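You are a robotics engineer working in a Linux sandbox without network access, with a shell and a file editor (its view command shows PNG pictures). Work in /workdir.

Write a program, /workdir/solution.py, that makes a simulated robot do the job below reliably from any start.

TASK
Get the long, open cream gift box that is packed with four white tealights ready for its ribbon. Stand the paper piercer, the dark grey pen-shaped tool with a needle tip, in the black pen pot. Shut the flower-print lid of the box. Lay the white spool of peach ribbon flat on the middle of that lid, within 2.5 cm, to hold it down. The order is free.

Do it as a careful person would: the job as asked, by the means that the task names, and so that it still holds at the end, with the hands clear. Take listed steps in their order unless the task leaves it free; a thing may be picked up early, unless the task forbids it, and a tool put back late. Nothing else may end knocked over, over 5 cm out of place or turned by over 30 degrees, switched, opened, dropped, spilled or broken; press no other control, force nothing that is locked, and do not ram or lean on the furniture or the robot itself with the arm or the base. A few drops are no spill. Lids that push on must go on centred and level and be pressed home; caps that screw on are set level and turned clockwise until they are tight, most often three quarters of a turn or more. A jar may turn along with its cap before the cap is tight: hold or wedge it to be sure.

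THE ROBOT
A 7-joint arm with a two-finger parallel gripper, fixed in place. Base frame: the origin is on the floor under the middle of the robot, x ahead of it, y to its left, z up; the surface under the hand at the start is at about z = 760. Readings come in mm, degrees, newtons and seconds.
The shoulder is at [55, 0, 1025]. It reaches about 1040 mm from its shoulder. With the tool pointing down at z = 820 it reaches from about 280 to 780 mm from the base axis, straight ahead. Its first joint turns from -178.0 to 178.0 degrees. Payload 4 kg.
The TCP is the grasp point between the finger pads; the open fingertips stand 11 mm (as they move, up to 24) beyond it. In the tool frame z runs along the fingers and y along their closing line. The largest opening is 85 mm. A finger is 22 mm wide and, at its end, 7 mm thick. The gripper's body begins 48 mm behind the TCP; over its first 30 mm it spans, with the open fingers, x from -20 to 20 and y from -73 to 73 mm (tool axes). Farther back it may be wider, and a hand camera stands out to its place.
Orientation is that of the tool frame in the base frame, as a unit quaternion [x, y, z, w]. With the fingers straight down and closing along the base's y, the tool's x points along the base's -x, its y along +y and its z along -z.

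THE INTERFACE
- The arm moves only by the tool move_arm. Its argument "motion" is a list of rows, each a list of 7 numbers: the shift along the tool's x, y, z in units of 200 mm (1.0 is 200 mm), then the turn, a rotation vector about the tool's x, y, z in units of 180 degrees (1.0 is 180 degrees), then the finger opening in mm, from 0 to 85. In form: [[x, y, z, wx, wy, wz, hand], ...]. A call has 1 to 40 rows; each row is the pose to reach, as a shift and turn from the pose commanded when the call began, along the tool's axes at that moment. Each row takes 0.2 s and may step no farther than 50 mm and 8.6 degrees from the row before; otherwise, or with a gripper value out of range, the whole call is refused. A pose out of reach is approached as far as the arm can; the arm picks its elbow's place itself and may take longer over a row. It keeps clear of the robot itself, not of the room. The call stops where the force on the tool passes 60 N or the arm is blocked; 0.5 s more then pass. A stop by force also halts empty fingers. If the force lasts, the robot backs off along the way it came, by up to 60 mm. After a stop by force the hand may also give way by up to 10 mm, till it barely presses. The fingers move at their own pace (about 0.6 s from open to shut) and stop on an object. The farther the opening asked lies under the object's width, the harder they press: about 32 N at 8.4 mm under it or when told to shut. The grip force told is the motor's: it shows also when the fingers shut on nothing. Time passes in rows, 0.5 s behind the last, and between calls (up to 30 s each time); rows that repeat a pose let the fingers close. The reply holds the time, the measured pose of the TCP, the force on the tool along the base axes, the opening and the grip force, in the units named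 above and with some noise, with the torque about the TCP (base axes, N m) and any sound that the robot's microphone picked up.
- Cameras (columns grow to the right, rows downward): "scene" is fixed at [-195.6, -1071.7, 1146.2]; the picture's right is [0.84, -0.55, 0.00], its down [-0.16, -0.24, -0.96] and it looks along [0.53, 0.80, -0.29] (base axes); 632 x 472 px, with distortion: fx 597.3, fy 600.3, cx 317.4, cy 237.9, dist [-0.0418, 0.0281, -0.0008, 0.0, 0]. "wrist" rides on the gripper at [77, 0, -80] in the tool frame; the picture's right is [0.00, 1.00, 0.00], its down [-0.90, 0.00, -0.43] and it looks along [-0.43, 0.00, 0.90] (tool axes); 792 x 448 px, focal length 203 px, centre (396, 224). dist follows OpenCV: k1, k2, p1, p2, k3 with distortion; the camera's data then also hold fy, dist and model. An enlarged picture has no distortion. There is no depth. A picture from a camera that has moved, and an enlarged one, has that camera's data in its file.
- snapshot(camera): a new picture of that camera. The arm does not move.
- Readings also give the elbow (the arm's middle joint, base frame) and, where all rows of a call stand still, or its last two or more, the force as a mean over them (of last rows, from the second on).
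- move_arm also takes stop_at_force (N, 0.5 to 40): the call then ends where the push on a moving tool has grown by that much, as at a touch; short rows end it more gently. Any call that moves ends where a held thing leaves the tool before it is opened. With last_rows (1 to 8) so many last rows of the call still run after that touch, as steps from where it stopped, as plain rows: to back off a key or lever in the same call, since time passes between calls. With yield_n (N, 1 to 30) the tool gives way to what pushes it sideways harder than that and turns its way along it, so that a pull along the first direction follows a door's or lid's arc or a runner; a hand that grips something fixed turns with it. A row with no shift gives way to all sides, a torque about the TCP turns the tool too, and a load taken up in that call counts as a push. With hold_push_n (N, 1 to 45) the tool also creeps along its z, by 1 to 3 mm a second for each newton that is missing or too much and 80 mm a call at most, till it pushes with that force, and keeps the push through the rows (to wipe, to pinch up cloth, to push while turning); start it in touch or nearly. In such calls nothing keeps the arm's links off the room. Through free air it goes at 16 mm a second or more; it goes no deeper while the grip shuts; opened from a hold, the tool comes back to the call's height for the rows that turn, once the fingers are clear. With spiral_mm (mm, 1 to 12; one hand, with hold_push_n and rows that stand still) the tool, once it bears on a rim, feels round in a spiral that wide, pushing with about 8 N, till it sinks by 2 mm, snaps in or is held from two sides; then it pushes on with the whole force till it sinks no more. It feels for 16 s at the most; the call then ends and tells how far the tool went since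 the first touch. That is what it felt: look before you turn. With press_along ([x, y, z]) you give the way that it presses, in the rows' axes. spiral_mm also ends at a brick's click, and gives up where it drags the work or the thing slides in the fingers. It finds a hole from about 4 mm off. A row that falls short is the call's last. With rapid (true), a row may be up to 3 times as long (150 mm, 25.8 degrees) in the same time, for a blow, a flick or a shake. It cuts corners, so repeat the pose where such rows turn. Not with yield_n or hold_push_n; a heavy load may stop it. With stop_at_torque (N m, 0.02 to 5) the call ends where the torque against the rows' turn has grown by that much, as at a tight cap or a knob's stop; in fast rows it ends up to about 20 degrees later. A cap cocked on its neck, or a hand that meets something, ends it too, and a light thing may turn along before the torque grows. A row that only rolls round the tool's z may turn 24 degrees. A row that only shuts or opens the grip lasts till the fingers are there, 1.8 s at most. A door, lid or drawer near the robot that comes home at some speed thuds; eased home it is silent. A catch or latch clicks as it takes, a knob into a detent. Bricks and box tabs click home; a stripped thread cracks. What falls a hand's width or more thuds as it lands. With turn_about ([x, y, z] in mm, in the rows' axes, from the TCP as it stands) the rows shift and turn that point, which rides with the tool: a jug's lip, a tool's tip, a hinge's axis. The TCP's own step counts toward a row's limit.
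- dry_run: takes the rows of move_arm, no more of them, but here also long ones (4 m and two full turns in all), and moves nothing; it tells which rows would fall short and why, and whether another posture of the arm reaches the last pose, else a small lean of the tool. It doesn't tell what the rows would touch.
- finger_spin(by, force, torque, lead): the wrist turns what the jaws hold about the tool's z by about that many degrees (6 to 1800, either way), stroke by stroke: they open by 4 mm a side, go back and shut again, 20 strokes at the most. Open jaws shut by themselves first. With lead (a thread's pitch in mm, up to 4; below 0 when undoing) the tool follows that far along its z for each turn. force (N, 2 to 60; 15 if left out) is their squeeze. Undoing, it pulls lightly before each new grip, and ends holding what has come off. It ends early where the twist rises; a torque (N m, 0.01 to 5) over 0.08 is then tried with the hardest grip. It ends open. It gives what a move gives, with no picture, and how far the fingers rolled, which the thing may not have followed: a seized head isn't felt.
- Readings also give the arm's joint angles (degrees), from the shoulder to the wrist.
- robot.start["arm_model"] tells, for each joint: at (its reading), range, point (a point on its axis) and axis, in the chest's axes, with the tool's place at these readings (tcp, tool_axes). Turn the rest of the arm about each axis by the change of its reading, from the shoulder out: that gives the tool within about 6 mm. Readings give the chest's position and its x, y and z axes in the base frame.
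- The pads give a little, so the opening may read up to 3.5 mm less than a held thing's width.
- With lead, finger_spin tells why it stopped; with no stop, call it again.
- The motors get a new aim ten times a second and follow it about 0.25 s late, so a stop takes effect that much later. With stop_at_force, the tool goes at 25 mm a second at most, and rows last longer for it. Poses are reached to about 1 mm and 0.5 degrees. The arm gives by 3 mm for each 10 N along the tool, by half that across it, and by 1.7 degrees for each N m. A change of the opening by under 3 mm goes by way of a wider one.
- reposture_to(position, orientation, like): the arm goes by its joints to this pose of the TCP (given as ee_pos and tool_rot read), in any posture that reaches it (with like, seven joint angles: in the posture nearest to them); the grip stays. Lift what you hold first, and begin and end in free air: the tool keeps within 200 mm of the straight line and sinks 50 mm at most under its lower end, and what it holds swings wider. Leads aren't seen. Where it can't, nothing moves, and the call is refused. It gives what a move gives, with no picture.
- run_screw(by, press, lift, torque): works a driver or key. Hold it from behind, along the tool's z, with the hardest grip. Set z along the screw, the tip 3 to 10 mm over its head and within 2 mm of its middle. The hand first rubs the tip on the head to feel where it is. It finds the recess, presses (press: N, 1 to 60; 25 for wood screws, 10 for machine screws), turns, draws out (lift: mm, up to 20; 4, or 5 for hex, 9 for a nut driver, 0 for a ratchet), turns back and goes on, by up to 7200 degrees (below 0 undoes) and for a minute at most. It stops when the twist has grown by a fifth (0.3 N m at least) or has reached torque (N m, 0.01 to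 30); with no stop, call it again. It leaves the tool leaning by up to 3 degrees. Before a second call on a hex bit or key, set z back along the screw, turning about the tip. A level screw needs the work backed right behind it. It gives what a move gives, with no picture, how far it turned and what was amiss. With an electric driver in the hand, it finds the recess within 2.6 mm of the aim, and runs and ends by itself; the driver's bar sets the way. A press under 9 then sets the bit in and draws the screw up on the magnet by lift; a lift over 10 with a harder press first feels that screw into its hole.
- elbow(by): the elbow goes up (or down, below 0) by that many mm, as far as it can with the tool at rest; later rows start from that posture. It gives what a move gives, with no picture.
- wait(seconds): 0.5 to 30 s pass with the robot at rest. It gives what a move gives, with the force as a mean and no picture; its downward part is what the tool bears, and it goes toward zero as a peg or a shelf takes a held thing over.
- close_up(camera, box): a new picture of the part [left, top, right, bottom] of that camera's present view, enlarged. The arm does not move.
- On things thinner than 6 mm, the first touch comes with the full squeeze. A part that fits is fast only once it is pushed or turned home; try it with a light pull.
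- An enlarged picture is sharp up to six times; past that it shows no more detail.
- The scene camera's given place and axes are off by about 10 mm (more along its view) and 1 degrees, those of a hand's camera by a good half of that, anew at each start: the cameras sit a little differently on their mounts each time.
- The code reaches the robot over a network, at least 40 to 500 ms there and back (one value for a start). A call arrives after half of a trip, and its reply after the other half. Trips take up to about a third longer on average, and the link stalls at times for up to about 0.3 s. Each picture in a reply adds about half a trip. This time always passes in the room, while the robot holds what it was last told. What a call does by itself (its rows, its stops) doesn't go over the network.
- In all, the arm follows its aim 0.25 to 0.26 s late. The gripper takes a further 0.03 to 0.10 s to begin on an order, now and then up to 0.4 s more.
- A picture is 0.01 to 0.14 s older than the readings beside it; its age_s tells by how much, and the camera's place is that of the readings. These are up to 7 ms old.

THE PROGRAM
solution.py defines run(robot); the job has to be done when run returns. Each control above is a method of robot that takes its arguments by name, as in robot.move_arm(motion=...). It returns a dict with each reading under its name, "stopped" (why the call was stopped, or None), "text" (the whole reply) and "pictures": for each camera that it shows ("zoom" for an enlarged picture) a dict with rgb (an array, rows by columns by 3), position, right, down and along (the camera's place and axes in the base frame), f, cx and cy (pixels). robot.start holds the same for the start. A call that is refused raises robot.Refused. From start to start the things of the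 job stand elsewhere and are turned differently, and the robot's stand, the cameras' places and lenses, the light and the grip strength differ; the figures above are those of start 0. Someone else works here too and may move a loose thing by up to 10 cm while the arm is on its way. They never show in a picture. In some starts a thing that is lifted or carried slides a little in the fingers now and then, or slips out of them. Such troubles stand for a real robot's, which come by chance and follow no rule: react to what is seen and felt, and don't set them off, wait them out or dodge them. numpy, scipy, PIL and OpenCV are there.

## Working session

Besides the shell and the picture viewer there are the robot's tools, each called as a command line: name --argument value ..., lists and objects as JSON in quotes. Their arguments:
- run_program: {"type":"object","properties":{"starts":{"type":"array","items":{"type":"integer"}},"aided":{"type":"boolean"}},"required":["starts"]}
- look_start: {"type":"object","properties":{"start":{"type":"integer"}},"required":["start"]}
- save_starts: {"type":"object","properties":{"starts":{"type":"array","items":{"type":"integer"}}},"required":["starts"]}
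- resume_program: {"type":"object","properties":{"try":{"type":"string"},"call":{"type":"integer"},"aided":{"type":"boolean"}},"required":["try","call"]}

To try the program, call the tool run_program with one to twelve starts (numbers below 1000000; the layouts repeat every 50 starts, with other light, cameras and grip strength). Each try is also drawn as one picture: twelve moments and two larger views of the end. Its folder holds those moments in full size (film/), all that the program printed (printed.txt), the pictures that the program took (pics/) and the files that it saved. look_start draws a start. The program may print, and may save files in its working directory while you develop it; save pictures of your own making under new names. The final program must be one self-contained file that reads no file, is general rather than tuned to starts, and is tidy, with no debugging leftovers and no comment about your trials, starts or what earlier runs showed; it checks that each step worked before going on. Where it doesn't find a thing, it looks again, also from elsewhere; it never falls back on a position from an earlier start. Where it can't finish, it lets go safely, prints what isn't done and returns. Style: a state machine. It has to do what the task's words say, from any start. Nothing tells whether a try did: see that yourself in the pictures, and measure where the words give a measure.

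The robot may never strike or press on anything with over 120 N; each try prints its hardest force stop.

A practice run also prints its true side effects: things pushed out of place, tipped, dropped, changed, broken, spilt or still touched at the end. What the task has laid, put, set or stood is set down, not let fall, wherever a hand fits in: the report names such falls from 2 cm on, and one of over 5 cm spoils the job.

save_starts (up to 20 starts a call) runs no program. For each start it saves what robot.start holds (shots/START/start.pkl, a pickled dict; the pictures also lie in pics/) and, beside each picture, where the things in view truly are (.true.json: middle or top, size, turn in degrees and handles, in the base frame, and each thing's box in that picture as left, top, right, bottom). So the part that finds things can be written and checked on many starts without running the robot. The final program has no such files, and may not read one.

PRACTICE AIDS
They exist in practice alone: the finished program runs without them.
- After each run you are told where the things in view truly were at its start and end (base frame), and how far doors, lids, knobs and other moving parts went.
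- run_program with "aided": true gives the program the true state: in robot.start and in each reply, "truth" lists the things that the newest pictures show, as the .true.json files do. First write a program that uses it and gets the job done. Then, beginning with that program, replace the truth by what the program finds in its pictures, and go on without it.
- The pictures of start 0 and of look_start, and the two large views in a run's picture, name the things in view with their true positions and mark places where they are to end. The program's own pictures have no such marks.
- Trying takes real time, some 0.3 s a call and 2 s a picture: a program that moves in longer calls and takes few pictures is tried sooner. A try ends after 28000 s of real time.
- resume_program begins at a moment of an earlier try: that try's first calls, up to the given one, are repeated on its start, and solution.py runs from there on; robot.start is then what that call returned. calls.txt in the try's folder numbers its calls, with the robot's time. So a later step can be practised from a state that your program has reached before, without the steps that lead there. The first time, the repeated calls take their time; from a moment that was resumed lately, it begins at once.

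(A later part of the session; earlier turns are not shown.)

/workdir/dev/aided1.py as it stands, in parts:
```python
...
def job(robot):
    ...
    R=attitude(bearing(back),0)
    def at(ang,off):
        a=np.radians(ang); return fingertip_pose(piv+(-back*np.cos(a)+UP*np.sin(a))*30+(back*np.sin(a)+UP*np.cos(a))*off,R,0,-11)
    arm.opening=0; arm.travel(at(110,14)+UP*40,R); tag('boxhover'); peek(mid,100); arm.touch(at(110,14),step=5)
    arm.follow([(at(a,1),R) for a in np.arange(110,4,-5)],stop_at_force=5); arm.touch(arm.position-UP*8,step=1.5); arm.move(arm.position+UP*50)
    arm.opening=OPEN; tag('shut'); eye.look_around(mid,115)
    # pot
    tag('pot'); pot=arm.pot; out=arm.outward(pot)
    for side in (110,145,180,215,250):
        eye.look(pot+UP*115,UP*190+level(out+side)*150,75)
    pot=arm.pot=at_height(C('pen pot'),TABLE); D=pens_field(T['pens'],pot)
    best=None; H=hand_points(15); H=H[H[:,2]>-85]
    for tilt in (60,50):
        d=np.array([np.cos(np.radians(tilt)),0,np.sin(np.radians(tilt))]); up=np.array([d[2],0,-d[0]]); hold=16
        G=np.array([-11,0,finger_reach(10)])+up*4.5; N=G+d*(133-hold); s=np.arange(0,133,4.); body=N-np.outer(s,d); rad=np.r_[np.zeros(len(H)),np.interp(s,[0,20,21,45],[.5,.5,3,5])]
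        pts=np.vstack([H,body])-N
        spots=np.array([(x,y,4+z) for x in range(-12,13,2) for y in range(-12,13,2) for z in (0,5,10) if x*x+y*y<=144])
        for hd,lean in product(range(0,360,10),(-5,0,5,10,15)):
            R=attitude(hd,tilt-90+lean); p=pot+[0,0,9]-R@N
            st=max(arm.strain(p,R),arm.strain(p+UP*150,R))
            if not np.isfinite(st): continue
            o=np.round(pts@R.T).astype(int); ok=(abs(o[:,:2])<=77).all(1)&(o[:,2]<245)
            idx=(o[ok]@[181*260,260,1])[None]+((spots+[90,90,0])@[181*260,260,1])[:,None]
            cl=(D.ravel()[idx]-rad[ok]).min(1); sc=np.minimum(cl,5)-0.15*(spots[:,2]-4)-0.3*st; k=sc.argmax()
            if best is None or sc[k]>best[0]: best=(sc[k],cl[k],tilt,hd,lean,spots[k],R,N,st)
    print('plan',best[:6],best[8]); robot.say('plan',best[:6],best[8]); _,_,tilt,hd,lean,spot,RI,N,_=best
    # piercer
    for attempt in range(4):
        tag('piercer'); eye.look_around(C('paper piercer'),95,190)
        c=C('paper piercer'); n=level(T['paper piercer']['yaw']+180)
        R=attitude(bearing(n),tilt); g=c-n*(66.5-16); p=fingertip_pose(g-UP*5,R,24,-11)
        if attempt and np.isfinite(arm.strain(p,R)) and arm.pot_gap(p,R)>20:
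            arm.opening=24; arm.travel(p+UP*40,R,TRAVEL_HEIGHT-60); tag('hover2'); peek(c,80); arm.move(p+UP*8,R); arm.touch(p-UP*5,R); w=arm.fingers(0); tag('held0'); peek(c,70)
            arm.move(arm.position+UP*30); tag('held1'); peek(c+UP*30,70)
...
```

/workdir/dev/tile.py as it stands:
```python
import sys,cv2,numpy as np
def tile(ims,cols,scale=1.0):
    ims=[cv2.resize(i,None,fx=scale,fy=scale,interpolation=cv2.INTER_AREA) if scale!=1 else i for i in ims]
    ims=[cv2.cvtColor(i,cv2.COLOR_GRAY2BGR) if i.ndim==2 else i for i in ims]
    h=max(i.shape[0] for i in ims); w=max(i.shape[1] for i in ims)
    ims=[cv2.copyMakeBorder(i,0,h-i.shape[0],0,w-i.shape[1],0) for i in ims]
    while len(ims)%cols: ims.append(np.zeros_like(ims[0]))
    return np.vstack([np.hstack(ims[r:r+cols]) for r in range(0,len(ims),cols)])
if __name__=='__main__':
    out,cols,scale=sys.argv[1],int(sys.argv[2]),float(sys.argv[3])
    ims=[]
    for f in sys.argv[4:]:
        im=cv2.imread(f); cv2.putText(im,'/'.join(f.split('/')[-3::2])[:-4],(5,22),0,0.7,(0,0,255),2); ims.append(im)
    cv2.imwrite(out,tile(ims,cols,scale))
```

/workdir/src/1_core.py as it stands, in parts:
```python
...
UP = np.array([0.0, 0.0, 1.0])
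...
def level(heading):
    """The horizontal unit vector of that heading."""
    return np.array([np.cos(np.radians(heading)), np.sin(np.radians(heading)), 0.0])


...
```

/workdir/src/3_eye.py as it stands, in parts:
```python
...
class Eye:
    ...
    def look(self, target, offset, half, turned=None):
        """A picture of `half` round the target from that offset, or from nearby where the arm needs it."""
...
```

```bash
cd /workdir; ls runs/008_start3 runs/008_start3/pics | head -80; cat runs/008_start3/trace.txt | cut -c1-200 | head -130; ls shots; ls view
```

```text
runs/008_start3:
calls.txt
film
film.png
log.pkl
pics
printed.txt
solution.py
trace.txt

runs/008_start3/pics:
000_scene.json
000_scene.png
000_wrist.json
000_wrist.png
004_zoom.json
004_zoom.png
006_zoom.json
006_zoom.png
009_zoom.json
009_zoom.png
012_zoom.json
012_zoom.png
015_zoom.json
015_zoom.png
017_zoom.json
017_zoom.png
020_zoom.json
020_zoom.png
022_zoom.json
022_zoom.png
025_zoom.json
025_zoom.png
033_zoom.json
033_zoom.png
035_zoom.json
035_zoom.png
038_zoom.json
038_zoom.png
040_zoom.json
040_zoom.png
043_zoom.json
043_zoom.png
045_zoom.json
045_zoom.png
048_zoom.json
048_zoom.png
051_zoom.json
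051_zoom.png
054_zoom.json
054_zoom.png
056_zoom.json
056_zoom.png
059_zoom.json
059_zoom.png
061_zoom.json
061_zoom.png
067_zoom.json
067_zoom.png
070_zoom.json
070_zoom.png
076_zoom.json
076_zoom.png
079_zoom.json
079_zoom.png
081_zoom.json
081_zoom.png
084_zoom.json
084_zoom.png
086_zoom.json
086_zoom.png
091_zoom.json
091_zoom.png
093_zoom.json
093_zoom.png
099_zoom.json
099_zoom.png
100_zoom.json
100_zoom.png
104_zoom.json
1 repo 0 t 7.7 [479.7, 162.2, 1070.3] F [-0.5, -0.2, 0.6] w 85.3 0.1 [19, 12, -2, 89, 1, 68, 0]
-- survey
2 move 4 t 9.3 [475.8, 108.9, 1157.8] F [-0.2, 0.2, -0.2] w 85.3 0.0 [15, 0, 1, 90, 0, 68, 1]
3 pic survey paper piercer [732.0, -166.0, 770.0] -64.0 0 peach ribbon spool [770.0, -60.0, 771.0] -90.0 0
4 move 10 t 12.6 [462.7, -148.6, 1155.9] F [1.0, 1.2, -0.6] w 85.3 0.1 [-3, -1, 17, 91, 0, 67, 0]
5 pic survey paper piercer [732.0, -166.0, 770.0] -64.0 0 peach ribbon spool [770.0, -60.0, 771.0] -90.0 0
6 move 10 t 15.7 [306.2, -351.6, 1156.2] F [-0.3, 0.3, -0.7] w 85.3 0.0 [-20, -1, 34, 92, 1, 68, -1]
7 pic survey paper piercer [732.0, -166.0, 770.0] -64.0 0 peach ribbon spool [770.0, -60.0, 771.0] -90.0 0
-- calib
8 move 17 t 20.2 [599.0, -187.6, 931.0] F [-0.5, 0.4, -0.3] w 85.3 0.1 [-27, 39, 11, 78, -36, 68, 104]
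9 pic calib paper piercer [732.0, -166.0, 770.0] -64.0 0 peach ribbon spool [770.0, -60.0, 771.0] -90.0 0
10 move 19 t 25.4 [631.2, 5.1, 930.4] F [0.3, 0.7, -0.5] w 85.3 0.2 [48, 56, 73, 79, -31, 66, -56]
11 pic calib paper piercer [732.0, -166.0, 770.0] -64.0 0 peach ribbon spool [770.0, -60.0, 771.0] -90.0 0
-- box
12 move 5 t 27.6 [551.3, -67.5, 894.6] F [0.4, 0.4, 0.2] w 85.3 0.0 [42, 39, 62, 107, -33, 40, -18]
13 pic box paper piercer [732.0, -166.0, 770.0] -64.0 0 peach ribbon spool [770.0, -60.0, 771.0] -90.0 0
14 move 12 t 31.1 [582.8, -89.8, 912.5] F [0.8, 0.6, -0.2] w 85.3 0.1 [10, 38, 35, 83, -24, 64, 42]
15 pic box paper piercer [732.0, -166.0, 770.0] -64.0 0 peach ribbon spool [770.0, -60.0, 771.0] -90.0 0
16 move 7 t 33.7 [580.7, -109.4, 910.6] F [0.2, -1.1, -0.3] w 85.3 0.1 [15, 42, 48, 83, -32, 67, 2]
17 pic box paper piercer [732.0, -166.0, 770.0] -64.0 0 peach ribbon spool [770.0, -60.0, 771.0] -90.0 0
18 move 7 t 36.4 [692.2, -101.3, 873.8] F [-1.2, 0.4, 0.0] w 0.1 35.1 [4, 56, 34, 54, -28, 77, 35]
-- boxhover
19 pic boxhover paper piercer [732.0, -166.0, 770.0] -64.0 0 peach ribbon spool [770.0, -60.0, 771.0] -90.0 0
20 move 9 t 39.2 [693.5, -100.1, 832.3] F [0.2, -0.4, -0.1] w 0.1 34.9 [4, 58, 33, 56, -29, 72, 35]
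21 move 22 t 44.7 [642.1, -112.0, 811.9] F [-0.5, -0.3, -0.1] w 0.1 34.5 [5, 54, 33, 72, -30, 62, 41] heard: click
22 move 6 t 46.4 [641.6, -111.7, 808.7] F [-0.3, -0.1, 0.8] w 0.1 34.0 [5, 54, 33, 72, -30, 62, 42] stopped in row 5: the force on the tool changed by as much as was asked; the commanded p
23 move 3 t 47.7 [641.6, -112.9, 858.7] F [0.3, -0.3, 0.4] w 0.1 34.7 [5, 50, 34, 70, -27, 68, 40]
-- shut
24 move 12 t 50.9 [552.6, -66.0, 893.6] F [0.6, 0.4, -0.9] w 85.5 0.1 [42, 39, 62, 107, -33, 40, -18]
25 pic shut paper piercer [732.0, -166.0, 770.0] -64.0 0 peach ribbon spool [770.0, -60.0, 771.0] -90.0 0
26 move 12 t 54.4 [584.3, -90.7, 912.2] F [-0.2, 0.7, -0.5] w 85.5 0.1 [10, 38, 35, 84, -24, 64, 42]
27 pic shut paper piercer [732.0, -166.0, 770.0] -64.0 0 peach ribbon spool [770.0, -60.0, 771.0] -90.0 0
28 move 7 t 56.9 [581.2, -110.8, 912.9] F [0.8, -0.2, 0.4] w 85.5 0.0 [16, 42, 48, 84, -32, 67, 3]
29 pic shut paper piercer [732.0, -166.0, 770.0] -64.0 0 peach ribbon spool [770.0, -60.0, 771.0] -90.0 0
-- pot
30 move 10 t 60.0 [524.0, -365.8, 966.8] F [0.8, 0.3, 0.3] w 85.5 0.0 [-12, 38, 48, 80, -34, 62, 25]
31 pic pot paper piercer [732.0, -166.0, 770.0] -64.0 0 peach ribbon spool [770.0, -60.0, 771.0] -90.0 0
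32 move 10 t 63.2 [424.4, -373.6, 969.8] F [-0.9, 0.3, -0.9] w 85.5 0.0 [-27, 29, 39, 90, -34, 63, 74]
33 pic pot paper piercer [732.0, -166.0, 770.0] -64.0 0 peach ribbon spool [770.0, -60.0, 771.0] -90.0 0
34 move 19 t 68.1 [402.4, -390.8, 957.7] F [0.9, 0.3, 0.0] w 85.5 0.0 [13, 54, 85, 96, -35, 56, -39]
35 pic pot paper piercer [732.0, -166.0, 770.0] -64.0 0 peach ribbon spool [770.0, -60.0, 771.0] -90.0 0
36 move 7 t 70.6 [355.0, -433.2, 968.4] F [-0.2, 0.7, 0.4] w 85.5 0.0 [-9, 42, 72, 90, -37, 65, -15]
37 pic pot paper piercer [732.0, -166.0, 770.0] -64.0 0 peach ribbon spool [770.0, -60.0, 771.0] -90.0 0
38 move 10 t 73.7 [324.0, -527.6, 969.1] F [-0.2, 0.1, -0.3] w 85.5 0.0 [-33, 40, 56, 80, -40, 65, 29]
39 pic pot paper piercer [732.0, -166.0, 770.0] -64.0 0 peach ribbon spool [770.0, -60.0, 771.0] -90.0 0
plan (np.float64(1.1504629362292156), np.float64(3.269019628618805), 60, 120, 10, array([-2,  0, 14])) 2.0618556412986324
-- piercer
40 move 29 t 84.7 [662.0, -108.7, 856.3] F [0.1, -0.6, 0.6] w 85.5 0.0 [28, 60, 64, 77, -39, 60, -43]
41 pic piercer paper piercer [732.0, -166.0, 770.0] -64.0 0 peach ribbon spool [770.0, -60.0, 771.0] -90.0 0
42 move 11 t 88.0 [685.0, -118.3, 870.6] F [-0.4, 0.0, 0.1] w 85.5 0.0 [8, 51, 40, 69, -35, 63, 22]
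43 pic piercer paper piercer [732.0, -166.0, 770.0] -64.0 0 peach ribbon spool [770.0, -60.0, 771.0] -90.0 0
44 move 3 t 89.8 [667.8, -186.2, 867.9] F [0.0, -0.2, 0.2] w 85.5 0.0 [2, 52, 41, 69, -36, 63, 23]
45 pic piercer paper piercer [732.0, -166.0, 770.0] -64.0 0 peach ribbon spool [770.0, -60.0, 771.0] -90.0 0
46 move 8 t 92.5 [736.0, -176.4, 840.1] F [0.4, -0.8, 0.4] w 24.7 0.0 [0, 67, 49, 41, -42, 80, -35]
-- hover1
47 pic hover1 paper piercer [732.0, -166.0, 770.0] -64.0 0 peach ribbon spool [770.0, -60.0, 771.0] -90.0 0
48 move 3 t 94.2 [735.3, -175.1, 799.6] F [0.6, -0.5, 0.5] w 24.7 0.1 [2, 70, 50, 44, -44, 76, -34]
49 move 7 t 96.3 [736.4, -175.7, 789.5] F [-0.7, 0.7, 0.4] w 24.7 0.5 [1, 70, 49, 44, -44, 75, -34] stopped in row 7: the force on the tool changed by as much as was asked; the commanded p
50 move 3 t 97.8 [735.8, -176.8, 789.9] F [-0.9, 0.8, 0.6] w 10.6 43.9 [1, 70, 49, 44, -44, 75, -34]
stage 4.342129735718466 460 -350 240
51 move 2 t 99.4 [737.2, -176.3, 830.0] F [1.0, 0.0, -0.1] w 10.6 44.0 [1, 68, 50, 41, -42, 80, -35]
-- carry1
52 pic carry1 paper piercer [732.0, -166.0, 810.0] -64.0 4 peach ribbon spool [770.0, -60.0, 771.0] -90.0 0
53 move 18 t 104.1 [459.7, -348.5, 829.4] F [-0.1, 0.1, 0.0] w 10.6 43.7 [-33, 44, 19, 86, -22, 56, 120]
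54 pic carry1 paper piercer [455.0, -358.0, 810.0] 59.0 4 peach ribbon spool [770.0, -60.0, 771.0] -90.0 0
55 move 2 t 105.6 [462.5, -347.7, 791.9] F [-0.5, -0.9, 0.0] w 10.6 44.0 [-34, 47, 18, 87, -23, 51, 121]
56 move 6 t 107.4 [463.4, -347.2, 785.1] F [-0.7, 0.3, -0.4] w 10.6 43.5 [-34, 48, 17, 87, -23, 50, 121] stopped in row 5: the force on the tool changed by as much as was asked; the commanded p
57 move 3 t 108.9 [462.7, -347.8, 785.3] F [0.8, 1.0, -0.6] w 24.3 0.1 [-34, 48, 17, 87, -23, 50, 121]
58 move 3 t 110.2 [462.6, -349.0, 846.2] F [-0.2, -0.6, 0.9] w 24.3 0.0 [-33, 43, 18, 84, -20, 58, 119]
59 pic carry1 paper piercer [458.0, -357.0, 765.0] 60.0 0 peach ribbon spool [770.0, -60.0, 771.0] -90.0 0
-- piercer
60 move 28 t 117.2 [442.9, -270.9, 859.0] F [-0.6, 0.0, 0.6] w 85.3 0.0 [15, 55, 75, 99, -45, 64, -52]
61 pic piercer paper piercer [458.0, -357.0, 765.0] 60.0 0 peach ribbon spool [770.0, -60.0, 771.0] -90.0 0
62 move 17 t 121.8 [420.6, -309.9, 872.5] F [0.0, 1.0, -0.8] w 85.3 0.0 [-14, 37, 42, 99, -31, 55, 50]
63 pic piercer paper piercer [458.0, -357.0, 765.0] 60.0 0 peach ribbon spool [770.0, -60.0, 771.0] -90.0 0
64 move 7 t 124.3 [408.4, -324.1, 872.2] F [-0.6, -0.9, -0.3] w 85.3 0.0 [-8, 41, 56, 99, -39, 59, 11]
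65 pic piercer paper piercer [458.0, -357.0, 765.0] 60.0 0 peach ribbon spool [770.0, -60.0, 771.0] -90.0 0
66 move 23 t 130.2 [491.8, -300.7, 823.9] F [0.2, -0.2, 0.2] w 23.6 0.0 [27, 93, 88, 80, -33, 69, -80]
-- hover2
67 pic hover2 paper piercer [458.0, -357.0, 765.0] 60.0 0 peach ribbon spool [770.0, -60.0, 771.0] -90.0 0
68 move 2 t 131.8 [491.2, -300.2, 789.7] F [0.2, -0.1, 0.0] w 23.6 0.1 [27, 95, 86, 80, -35, 68, -83]
69 move 6 t 133.9 [491.3, -300.2, 781.5] F [0.5, -1.2, 0.2] w 23.6 0.1 [27, 96, 86, 79, -36, 68, -83] stopped in row 6: the force on the tool changed by as much as was asked; the commanded p
70 move 3 t 135.4 [491.3, -300.2, 781.6] F [-0.7, -0.9, 0.8] w 9.5 44.4 [27, 96, 86, 79, -36, 68, -83]
-- held0
71 pic held0 paper piercer [458.0, -357.0, 765.0] 59.0 0 peach ribbon spool [770.0, -60.0, 771.0] -90.0 0
72 move 2 t 136.9 [491.4, -300.7, 811.2] F [0.7, -0.8, -1.1] w 9.5 43.3 [27, 94, 87, 80, -34, 68, -81]
-- held1
73 pic held1 paper piercer [458.0, -357.0, 795.0] 59.0 0 peach ribbon spool [770.0, -60.0, 771.0] -90.0 0
hover pulled [0. 0. 0.]
74 move 5 t 138.9 [491.0, -300.8, 940.6] F [-0.2, 0.3, 0.0] w 9.5 43.6 [28, 82, 94, 80, -27, 73, -73]
75 move 40 t 148.2 [489.5, -463.3, 1070.8] F [-0.2, -0.1, 0.3] w 9.5 43.5 [-42, 52, 30, 21, -24, 109, 115]
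76 move 11 t 151.2 [490.0, -531.1, 1079.5] F [0.7, 0.4, -0.8] w 9.5 43.7 [-42, 39, 17, 48, -9, 74, 175]
-- held2
77 pic held2 paper piercer [493.0, -535.0, 1012.0] -65.0 80 peach ribbon spool [770.0, -60.0, 771.0] -90.0 0
expected [ 492.6 -535.8 1011.3]
-- potcheck
78 pic potcheck paper piercer [493.0, -535.0, 1012.0] -65.0 80 peach ribbon spool [770.0, -60.0, 771.0] -90.0 0
79 move 5 t 153.7 [490.3, -531.3, 1032.4] F [0.1, -0.1, 0.6] w 9.5 44.3 [-42, 40, 17, 56, -9, 66, 175]
80 move 14 t 157.7 [489.4, -532.5, 951.0] F [-0.1, 0.4, -0.4] w 9.5 44.2 [-49, 42, 0, 66, 4, 53, 167]
-- half
81 pic half paper piercer [493.0, -536.0, 883.0] -65.0 80 peach ribbon spool [770.0, -60.0, 771.0] -90.0 0
82 move 18 t 162.4 [489.7, -533.0, 907.7] F [0.4, 0.2, 0.0] w 9.5 43.8 [-52, 44, -4, 70, 8, 46, 165]
-- in
83 pic in paper piercer [493.0, -537.0, 840.0] -65.0 80 peach ribbon spool [770.0, -60.0, 771.0] -90.0 0
84 move 3 t 164.3 [489.0, -533.8, 908.1] F [0.0, 0.5, -0.3] w 15.1 0.0 [-52, 44, -4, 70, 8, 46, 165]
85 move 12 t 167.5 [490.1, -532.6, 998.3] F [0.3, 1.4, -0.2] w 15.1 0.1 [-52, 40, -5, 60, 8, 60, 166]
-- stood
86 move 34 t 175.1 [436.8, -461.5, 972.1] F [-0.1, -0.8, 0.2] w 85.2 0.0 [-34, 30, 26, 86, -19, 48, 14]
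87 pic stood paper piercer [504.0, -542.0, 828.0] -42.0 73 peach ribbon spool [770.0, -60.0, 771.0] -90.0 0
88 move 18 t 179.9 [607.4, -47.8, 1002.4] F [0.6, -0.3, 0.7] w 85.2 0.1 [4, 24, 13, 86, -7, 56, 6]
89 pic stood paper piercer [504.0, -542.0, 828.0] -42.0 73 peach ribbon spool [770.0, -60.0, 771.0] -90.0 0
-- spool
90 move 6 t 182.3 [677.3, -53.7, 881.2] F [-0.1, -0.2, 0.7] w 85.2 0.1 [0, 36, 8, 96, -13, 23, 11]
91 pic spool paper piercer [504.0, -542.0, 828.0] -42.0 73 peach ribbon spool [770.0, -60.0, 771.0] -90.0 0
92 move 4 t 184.2 [716.7, -18.3, 896.2] F [0.2, -0.5, 0.3] w 85.2 0.0 [3, 49, 11, 60, -9, 64, 5]
93 pic spool paper piercer [504.0, -542.0, 828.0] -42.0 73 peach ribbon spool [770.0, -60.0, 771.0] -90.0 0
94 move 3 t 185.9 [710.2, -89.3, 898.0] F [0.6, 0.1, 0.7] w 85.2 0.0 [-3, 48, 12, 61, -10, 64, 6]
95 pic spool paper piercer [504.0, -542.0, 828.0] -42.0 73 peach ribbon spool [770.0, -60.0, 771.0] -90.0 0
spool grip 0 10
96 move 3 t 187.9 [732.9, -61.7, 829.1] F [-0.4, 2.1, -1.2] w 85.2 0.1 [-1, 54, 10, 63, -12, 54, 13]
-- spoolhover
97 pic spoolhover paper piercer [504.0, -542.0, 828.0] -42.0 73 peach ribbon spool [770.0, -60.0, 771.0] -90.0 0
98 move 2 t 189.4 [738.6, -60.8, 796.2] F [-0.1, 0.1, -0.6] w 85.2 0.0 [-1, 57, 10, 62, -12, 52, 13]
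99 move 8 t 191.8 [740.5, -58.5, 779.4] F [0.2, 0.4, 0.1] w 85.2 0.1 [-1, 58, 10, 62, -12, 50, 13]
100 move 9 t 194.5 [772.6, -59.7, 779.4] F [-0.5, -0.5, 0.1] w 85.2 0.0 [-2, 63, 10, 52, -12, 56, 11]
101 move 3 t 196.0 [772.8, -59.4, 780.1] F [0.5, 0.0, 2.5] w 82.9 40.5 [-2, 63, 10, 52, -12, 56, 11]
102 move 3 t 197.4 [772.2, -59.8, 822.8] F [0.8, -0.1, 0.2] w 82.9 39.9 [-2, 60, 10, 50, -11, 61, 11]
-- spoolheld
103 pic spoolheld paper piercer [504.0, -542.0, 828.0] -42.0 73 peach ribbon spool [770.0, -60.0, 814.0] -89.0 0
104 move 8 t 200.2 [644.7, -112.2, 822.1] F [0.2, -1.8, 0.5] w 82.9 40.3 [-8, 45, 8, 84, -11, 42, 20]
0
1
10
11
12
13
14
15
16
17
18
19
2
20
21
22
23
24
25
26
27
28
29
3
4
5
6
7
8
9
a.png
m_scene_0.png
m_scene_18.png
m_scene_27.png
m_scene_9.png
m_wrist_0.png
m_wrist_16.png
m_wrist_24.png
m_wrist_8.png
```

View /workdir/start0/pics/000_scene.png

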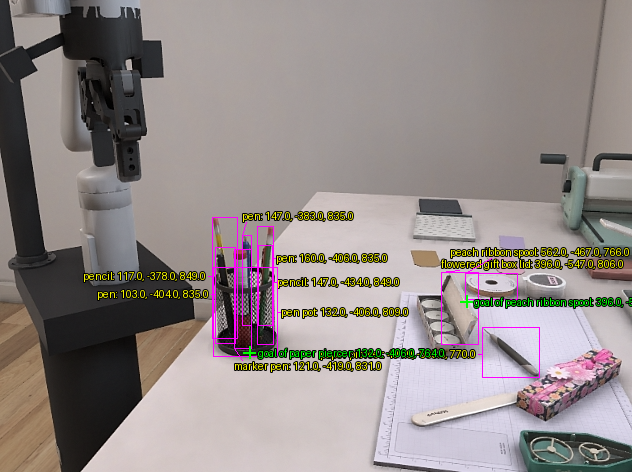

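```bash
cd /workdir; cat > dev/data.py <<'E'
import pickle,sys,cv2,numpy as np
sys.path.insert(0,'/workdir/dev')
from tile import tile
def load(run):
    d=pickle.load(open(f'/workdir/runs/{run}/log.pkl','rb'))
    for e in d['log']:
        e['pic']['rgb']=cv2.imdecode(e['pic']['rgb'],1)
    return d
def show(name,ims,cols,scale=1.0):
    ims=[np.clip(i*200,0,255).astype(np.uint8) if i.dtype!=np.uint8 else i for i in ims]
    ims=[i[...,::-1].copy() if i.ndim==3 else i for i in ims]
    cv2.imwrite(f'/workdir/view/{name}.png',tile(ims,cols,scale))
if __name__=='__main__':
    d=load(sys.argv[1]); tags=sys.argv[4:]
    ims=[]
    for e in d['log']:
        if not tags or e['tag'] in tags or str(e['n']) in tags:
            im=e['pic']['rgb'].copy(); cv2.putText(im,f"{e['n']} {e['tag']}",(5,25),0,0.9,(255,0,0),2); ims.append(im)
    show('a',ims,int(sys.argv[2]),float(sys.argv[3]))
E
python dev/data.py 008_start3 3 0.75 survey calib box boxhover shut
```

```text
(no output)
```

View /workdir/view/a.png

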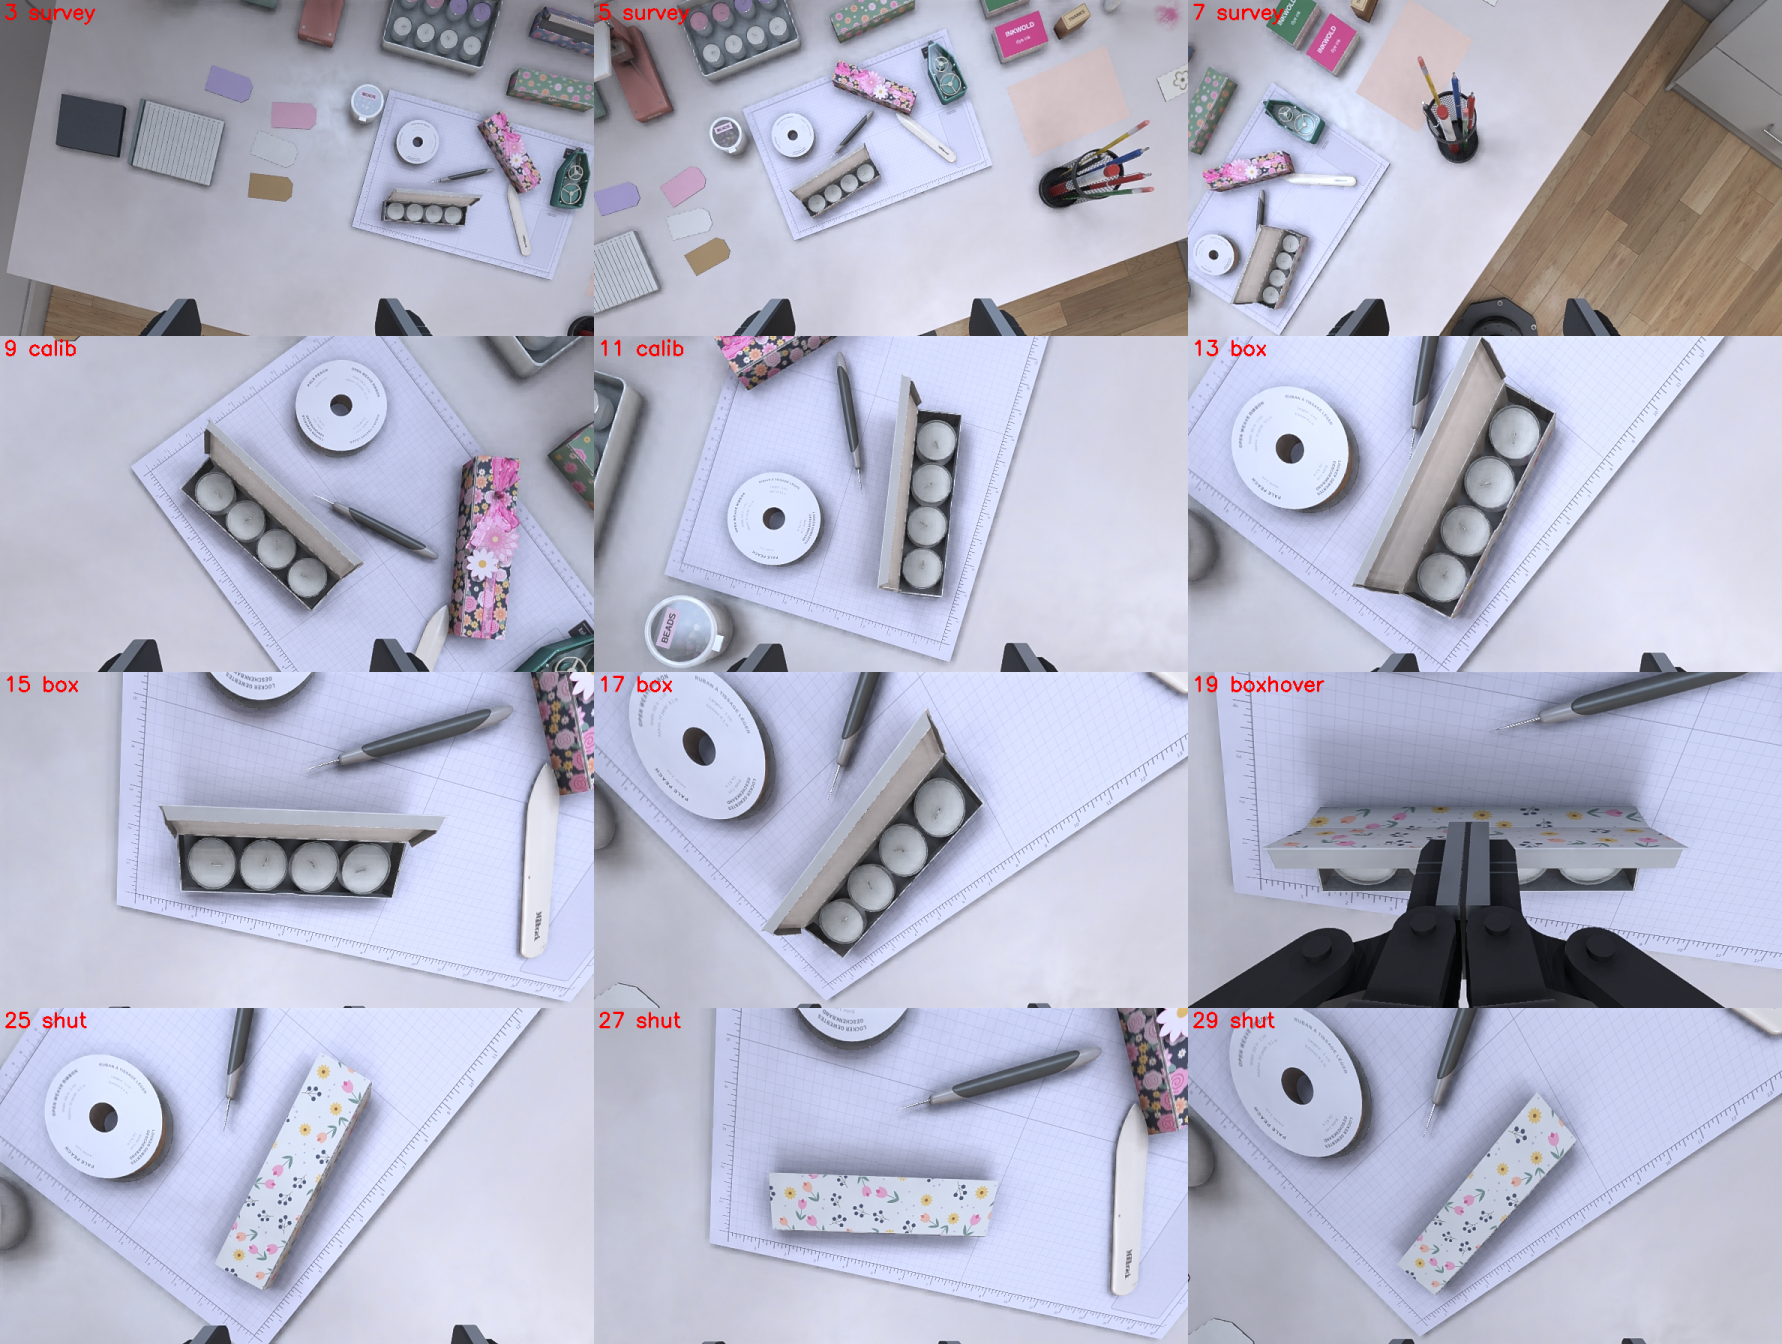

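```bash
cd /workdir; python dev/data.py 008_start3 3 0.75 pot hover1 hover2 held1 held2 potcheck in stood spoolhover spoolheld spoolover
```

```text
(no output)
```

View /workdir/view/a.png

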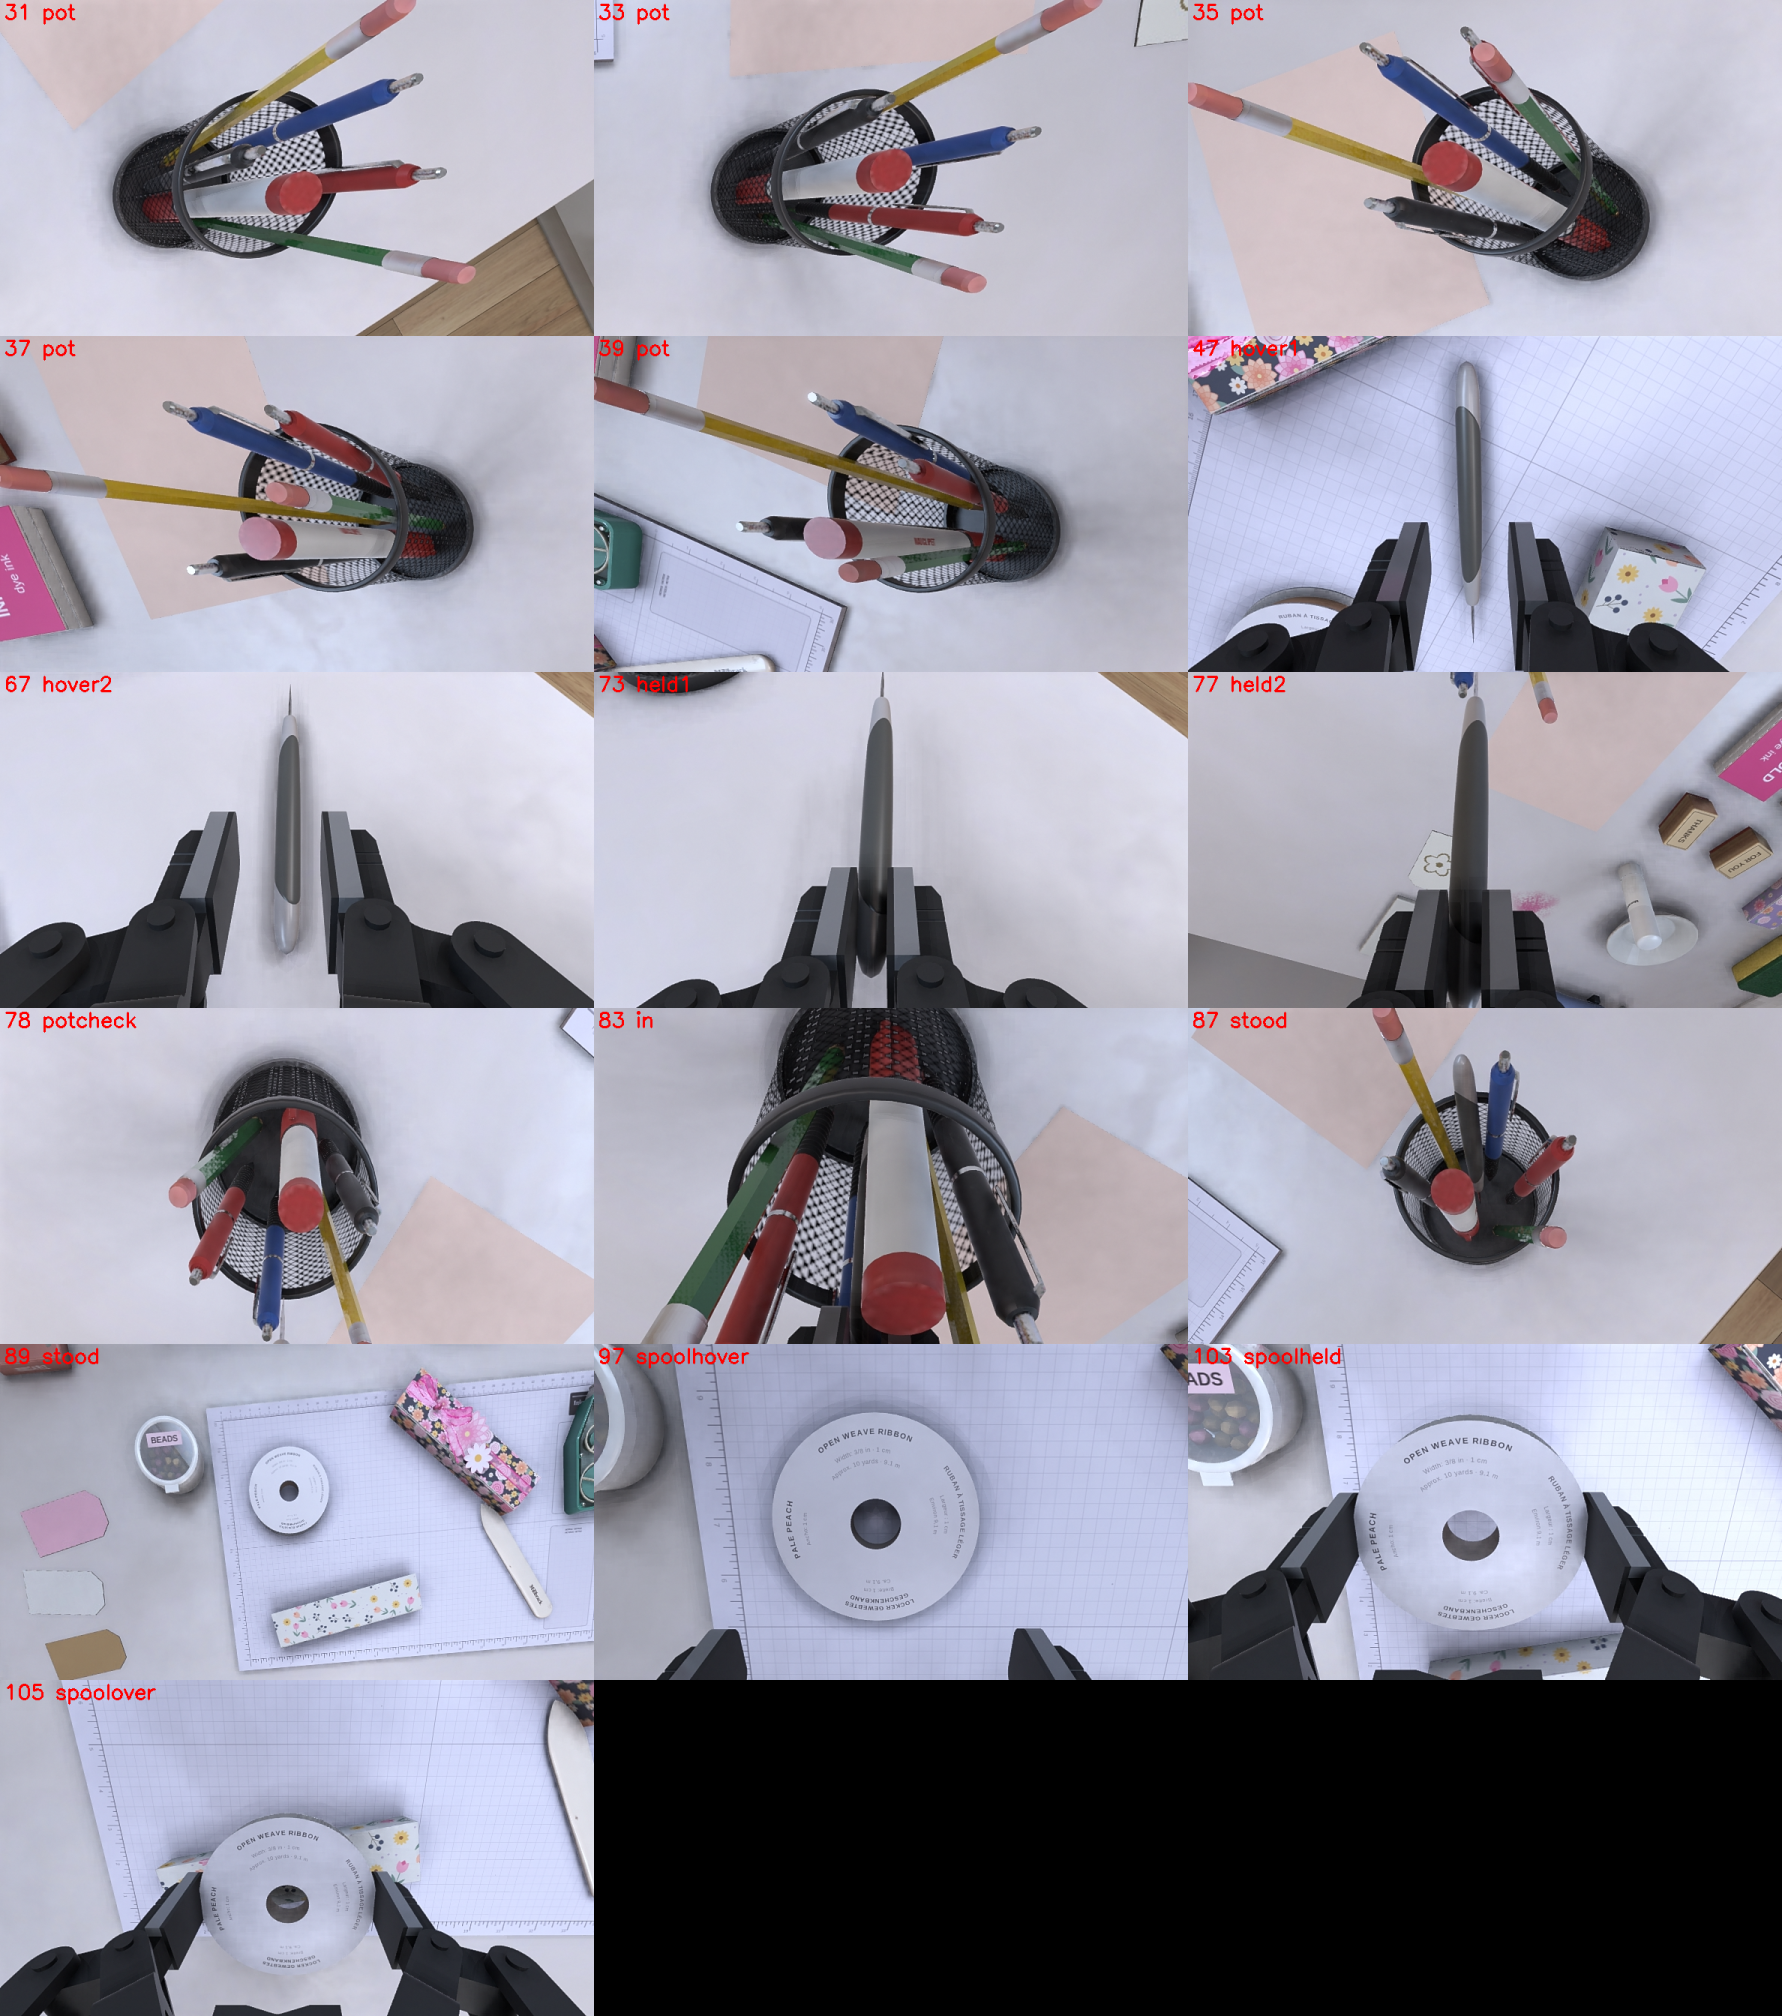

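```bash
cd /workdir; python - <<'E'
s=open('dev/aided1.py').read()
s=s.replace("""    for side in (110,145,180,215,250):
        eye.look(pot+UP*115,UP*190+level(out+side)*150,75)
""","""    eye.look(pot+UP*115,UP*230-level(out)*20,75)
    for side in (110,145,180,215,250):
        eye.look(pot+UP*115,UP*200+level(out+side)*150,90)
""")
s=s.replace("print('plan',best[:6],best[8]); ","print('plan',round(float(best[1]),1),best[2:5],best[5]); ")
open('dev/aided1.py','w').write(s)
E
cat src/1_core.py src/2_arm.py src/3_eye.py dev/spy.py dev/aided1.py > solution.py
```

```text
(no output)
```

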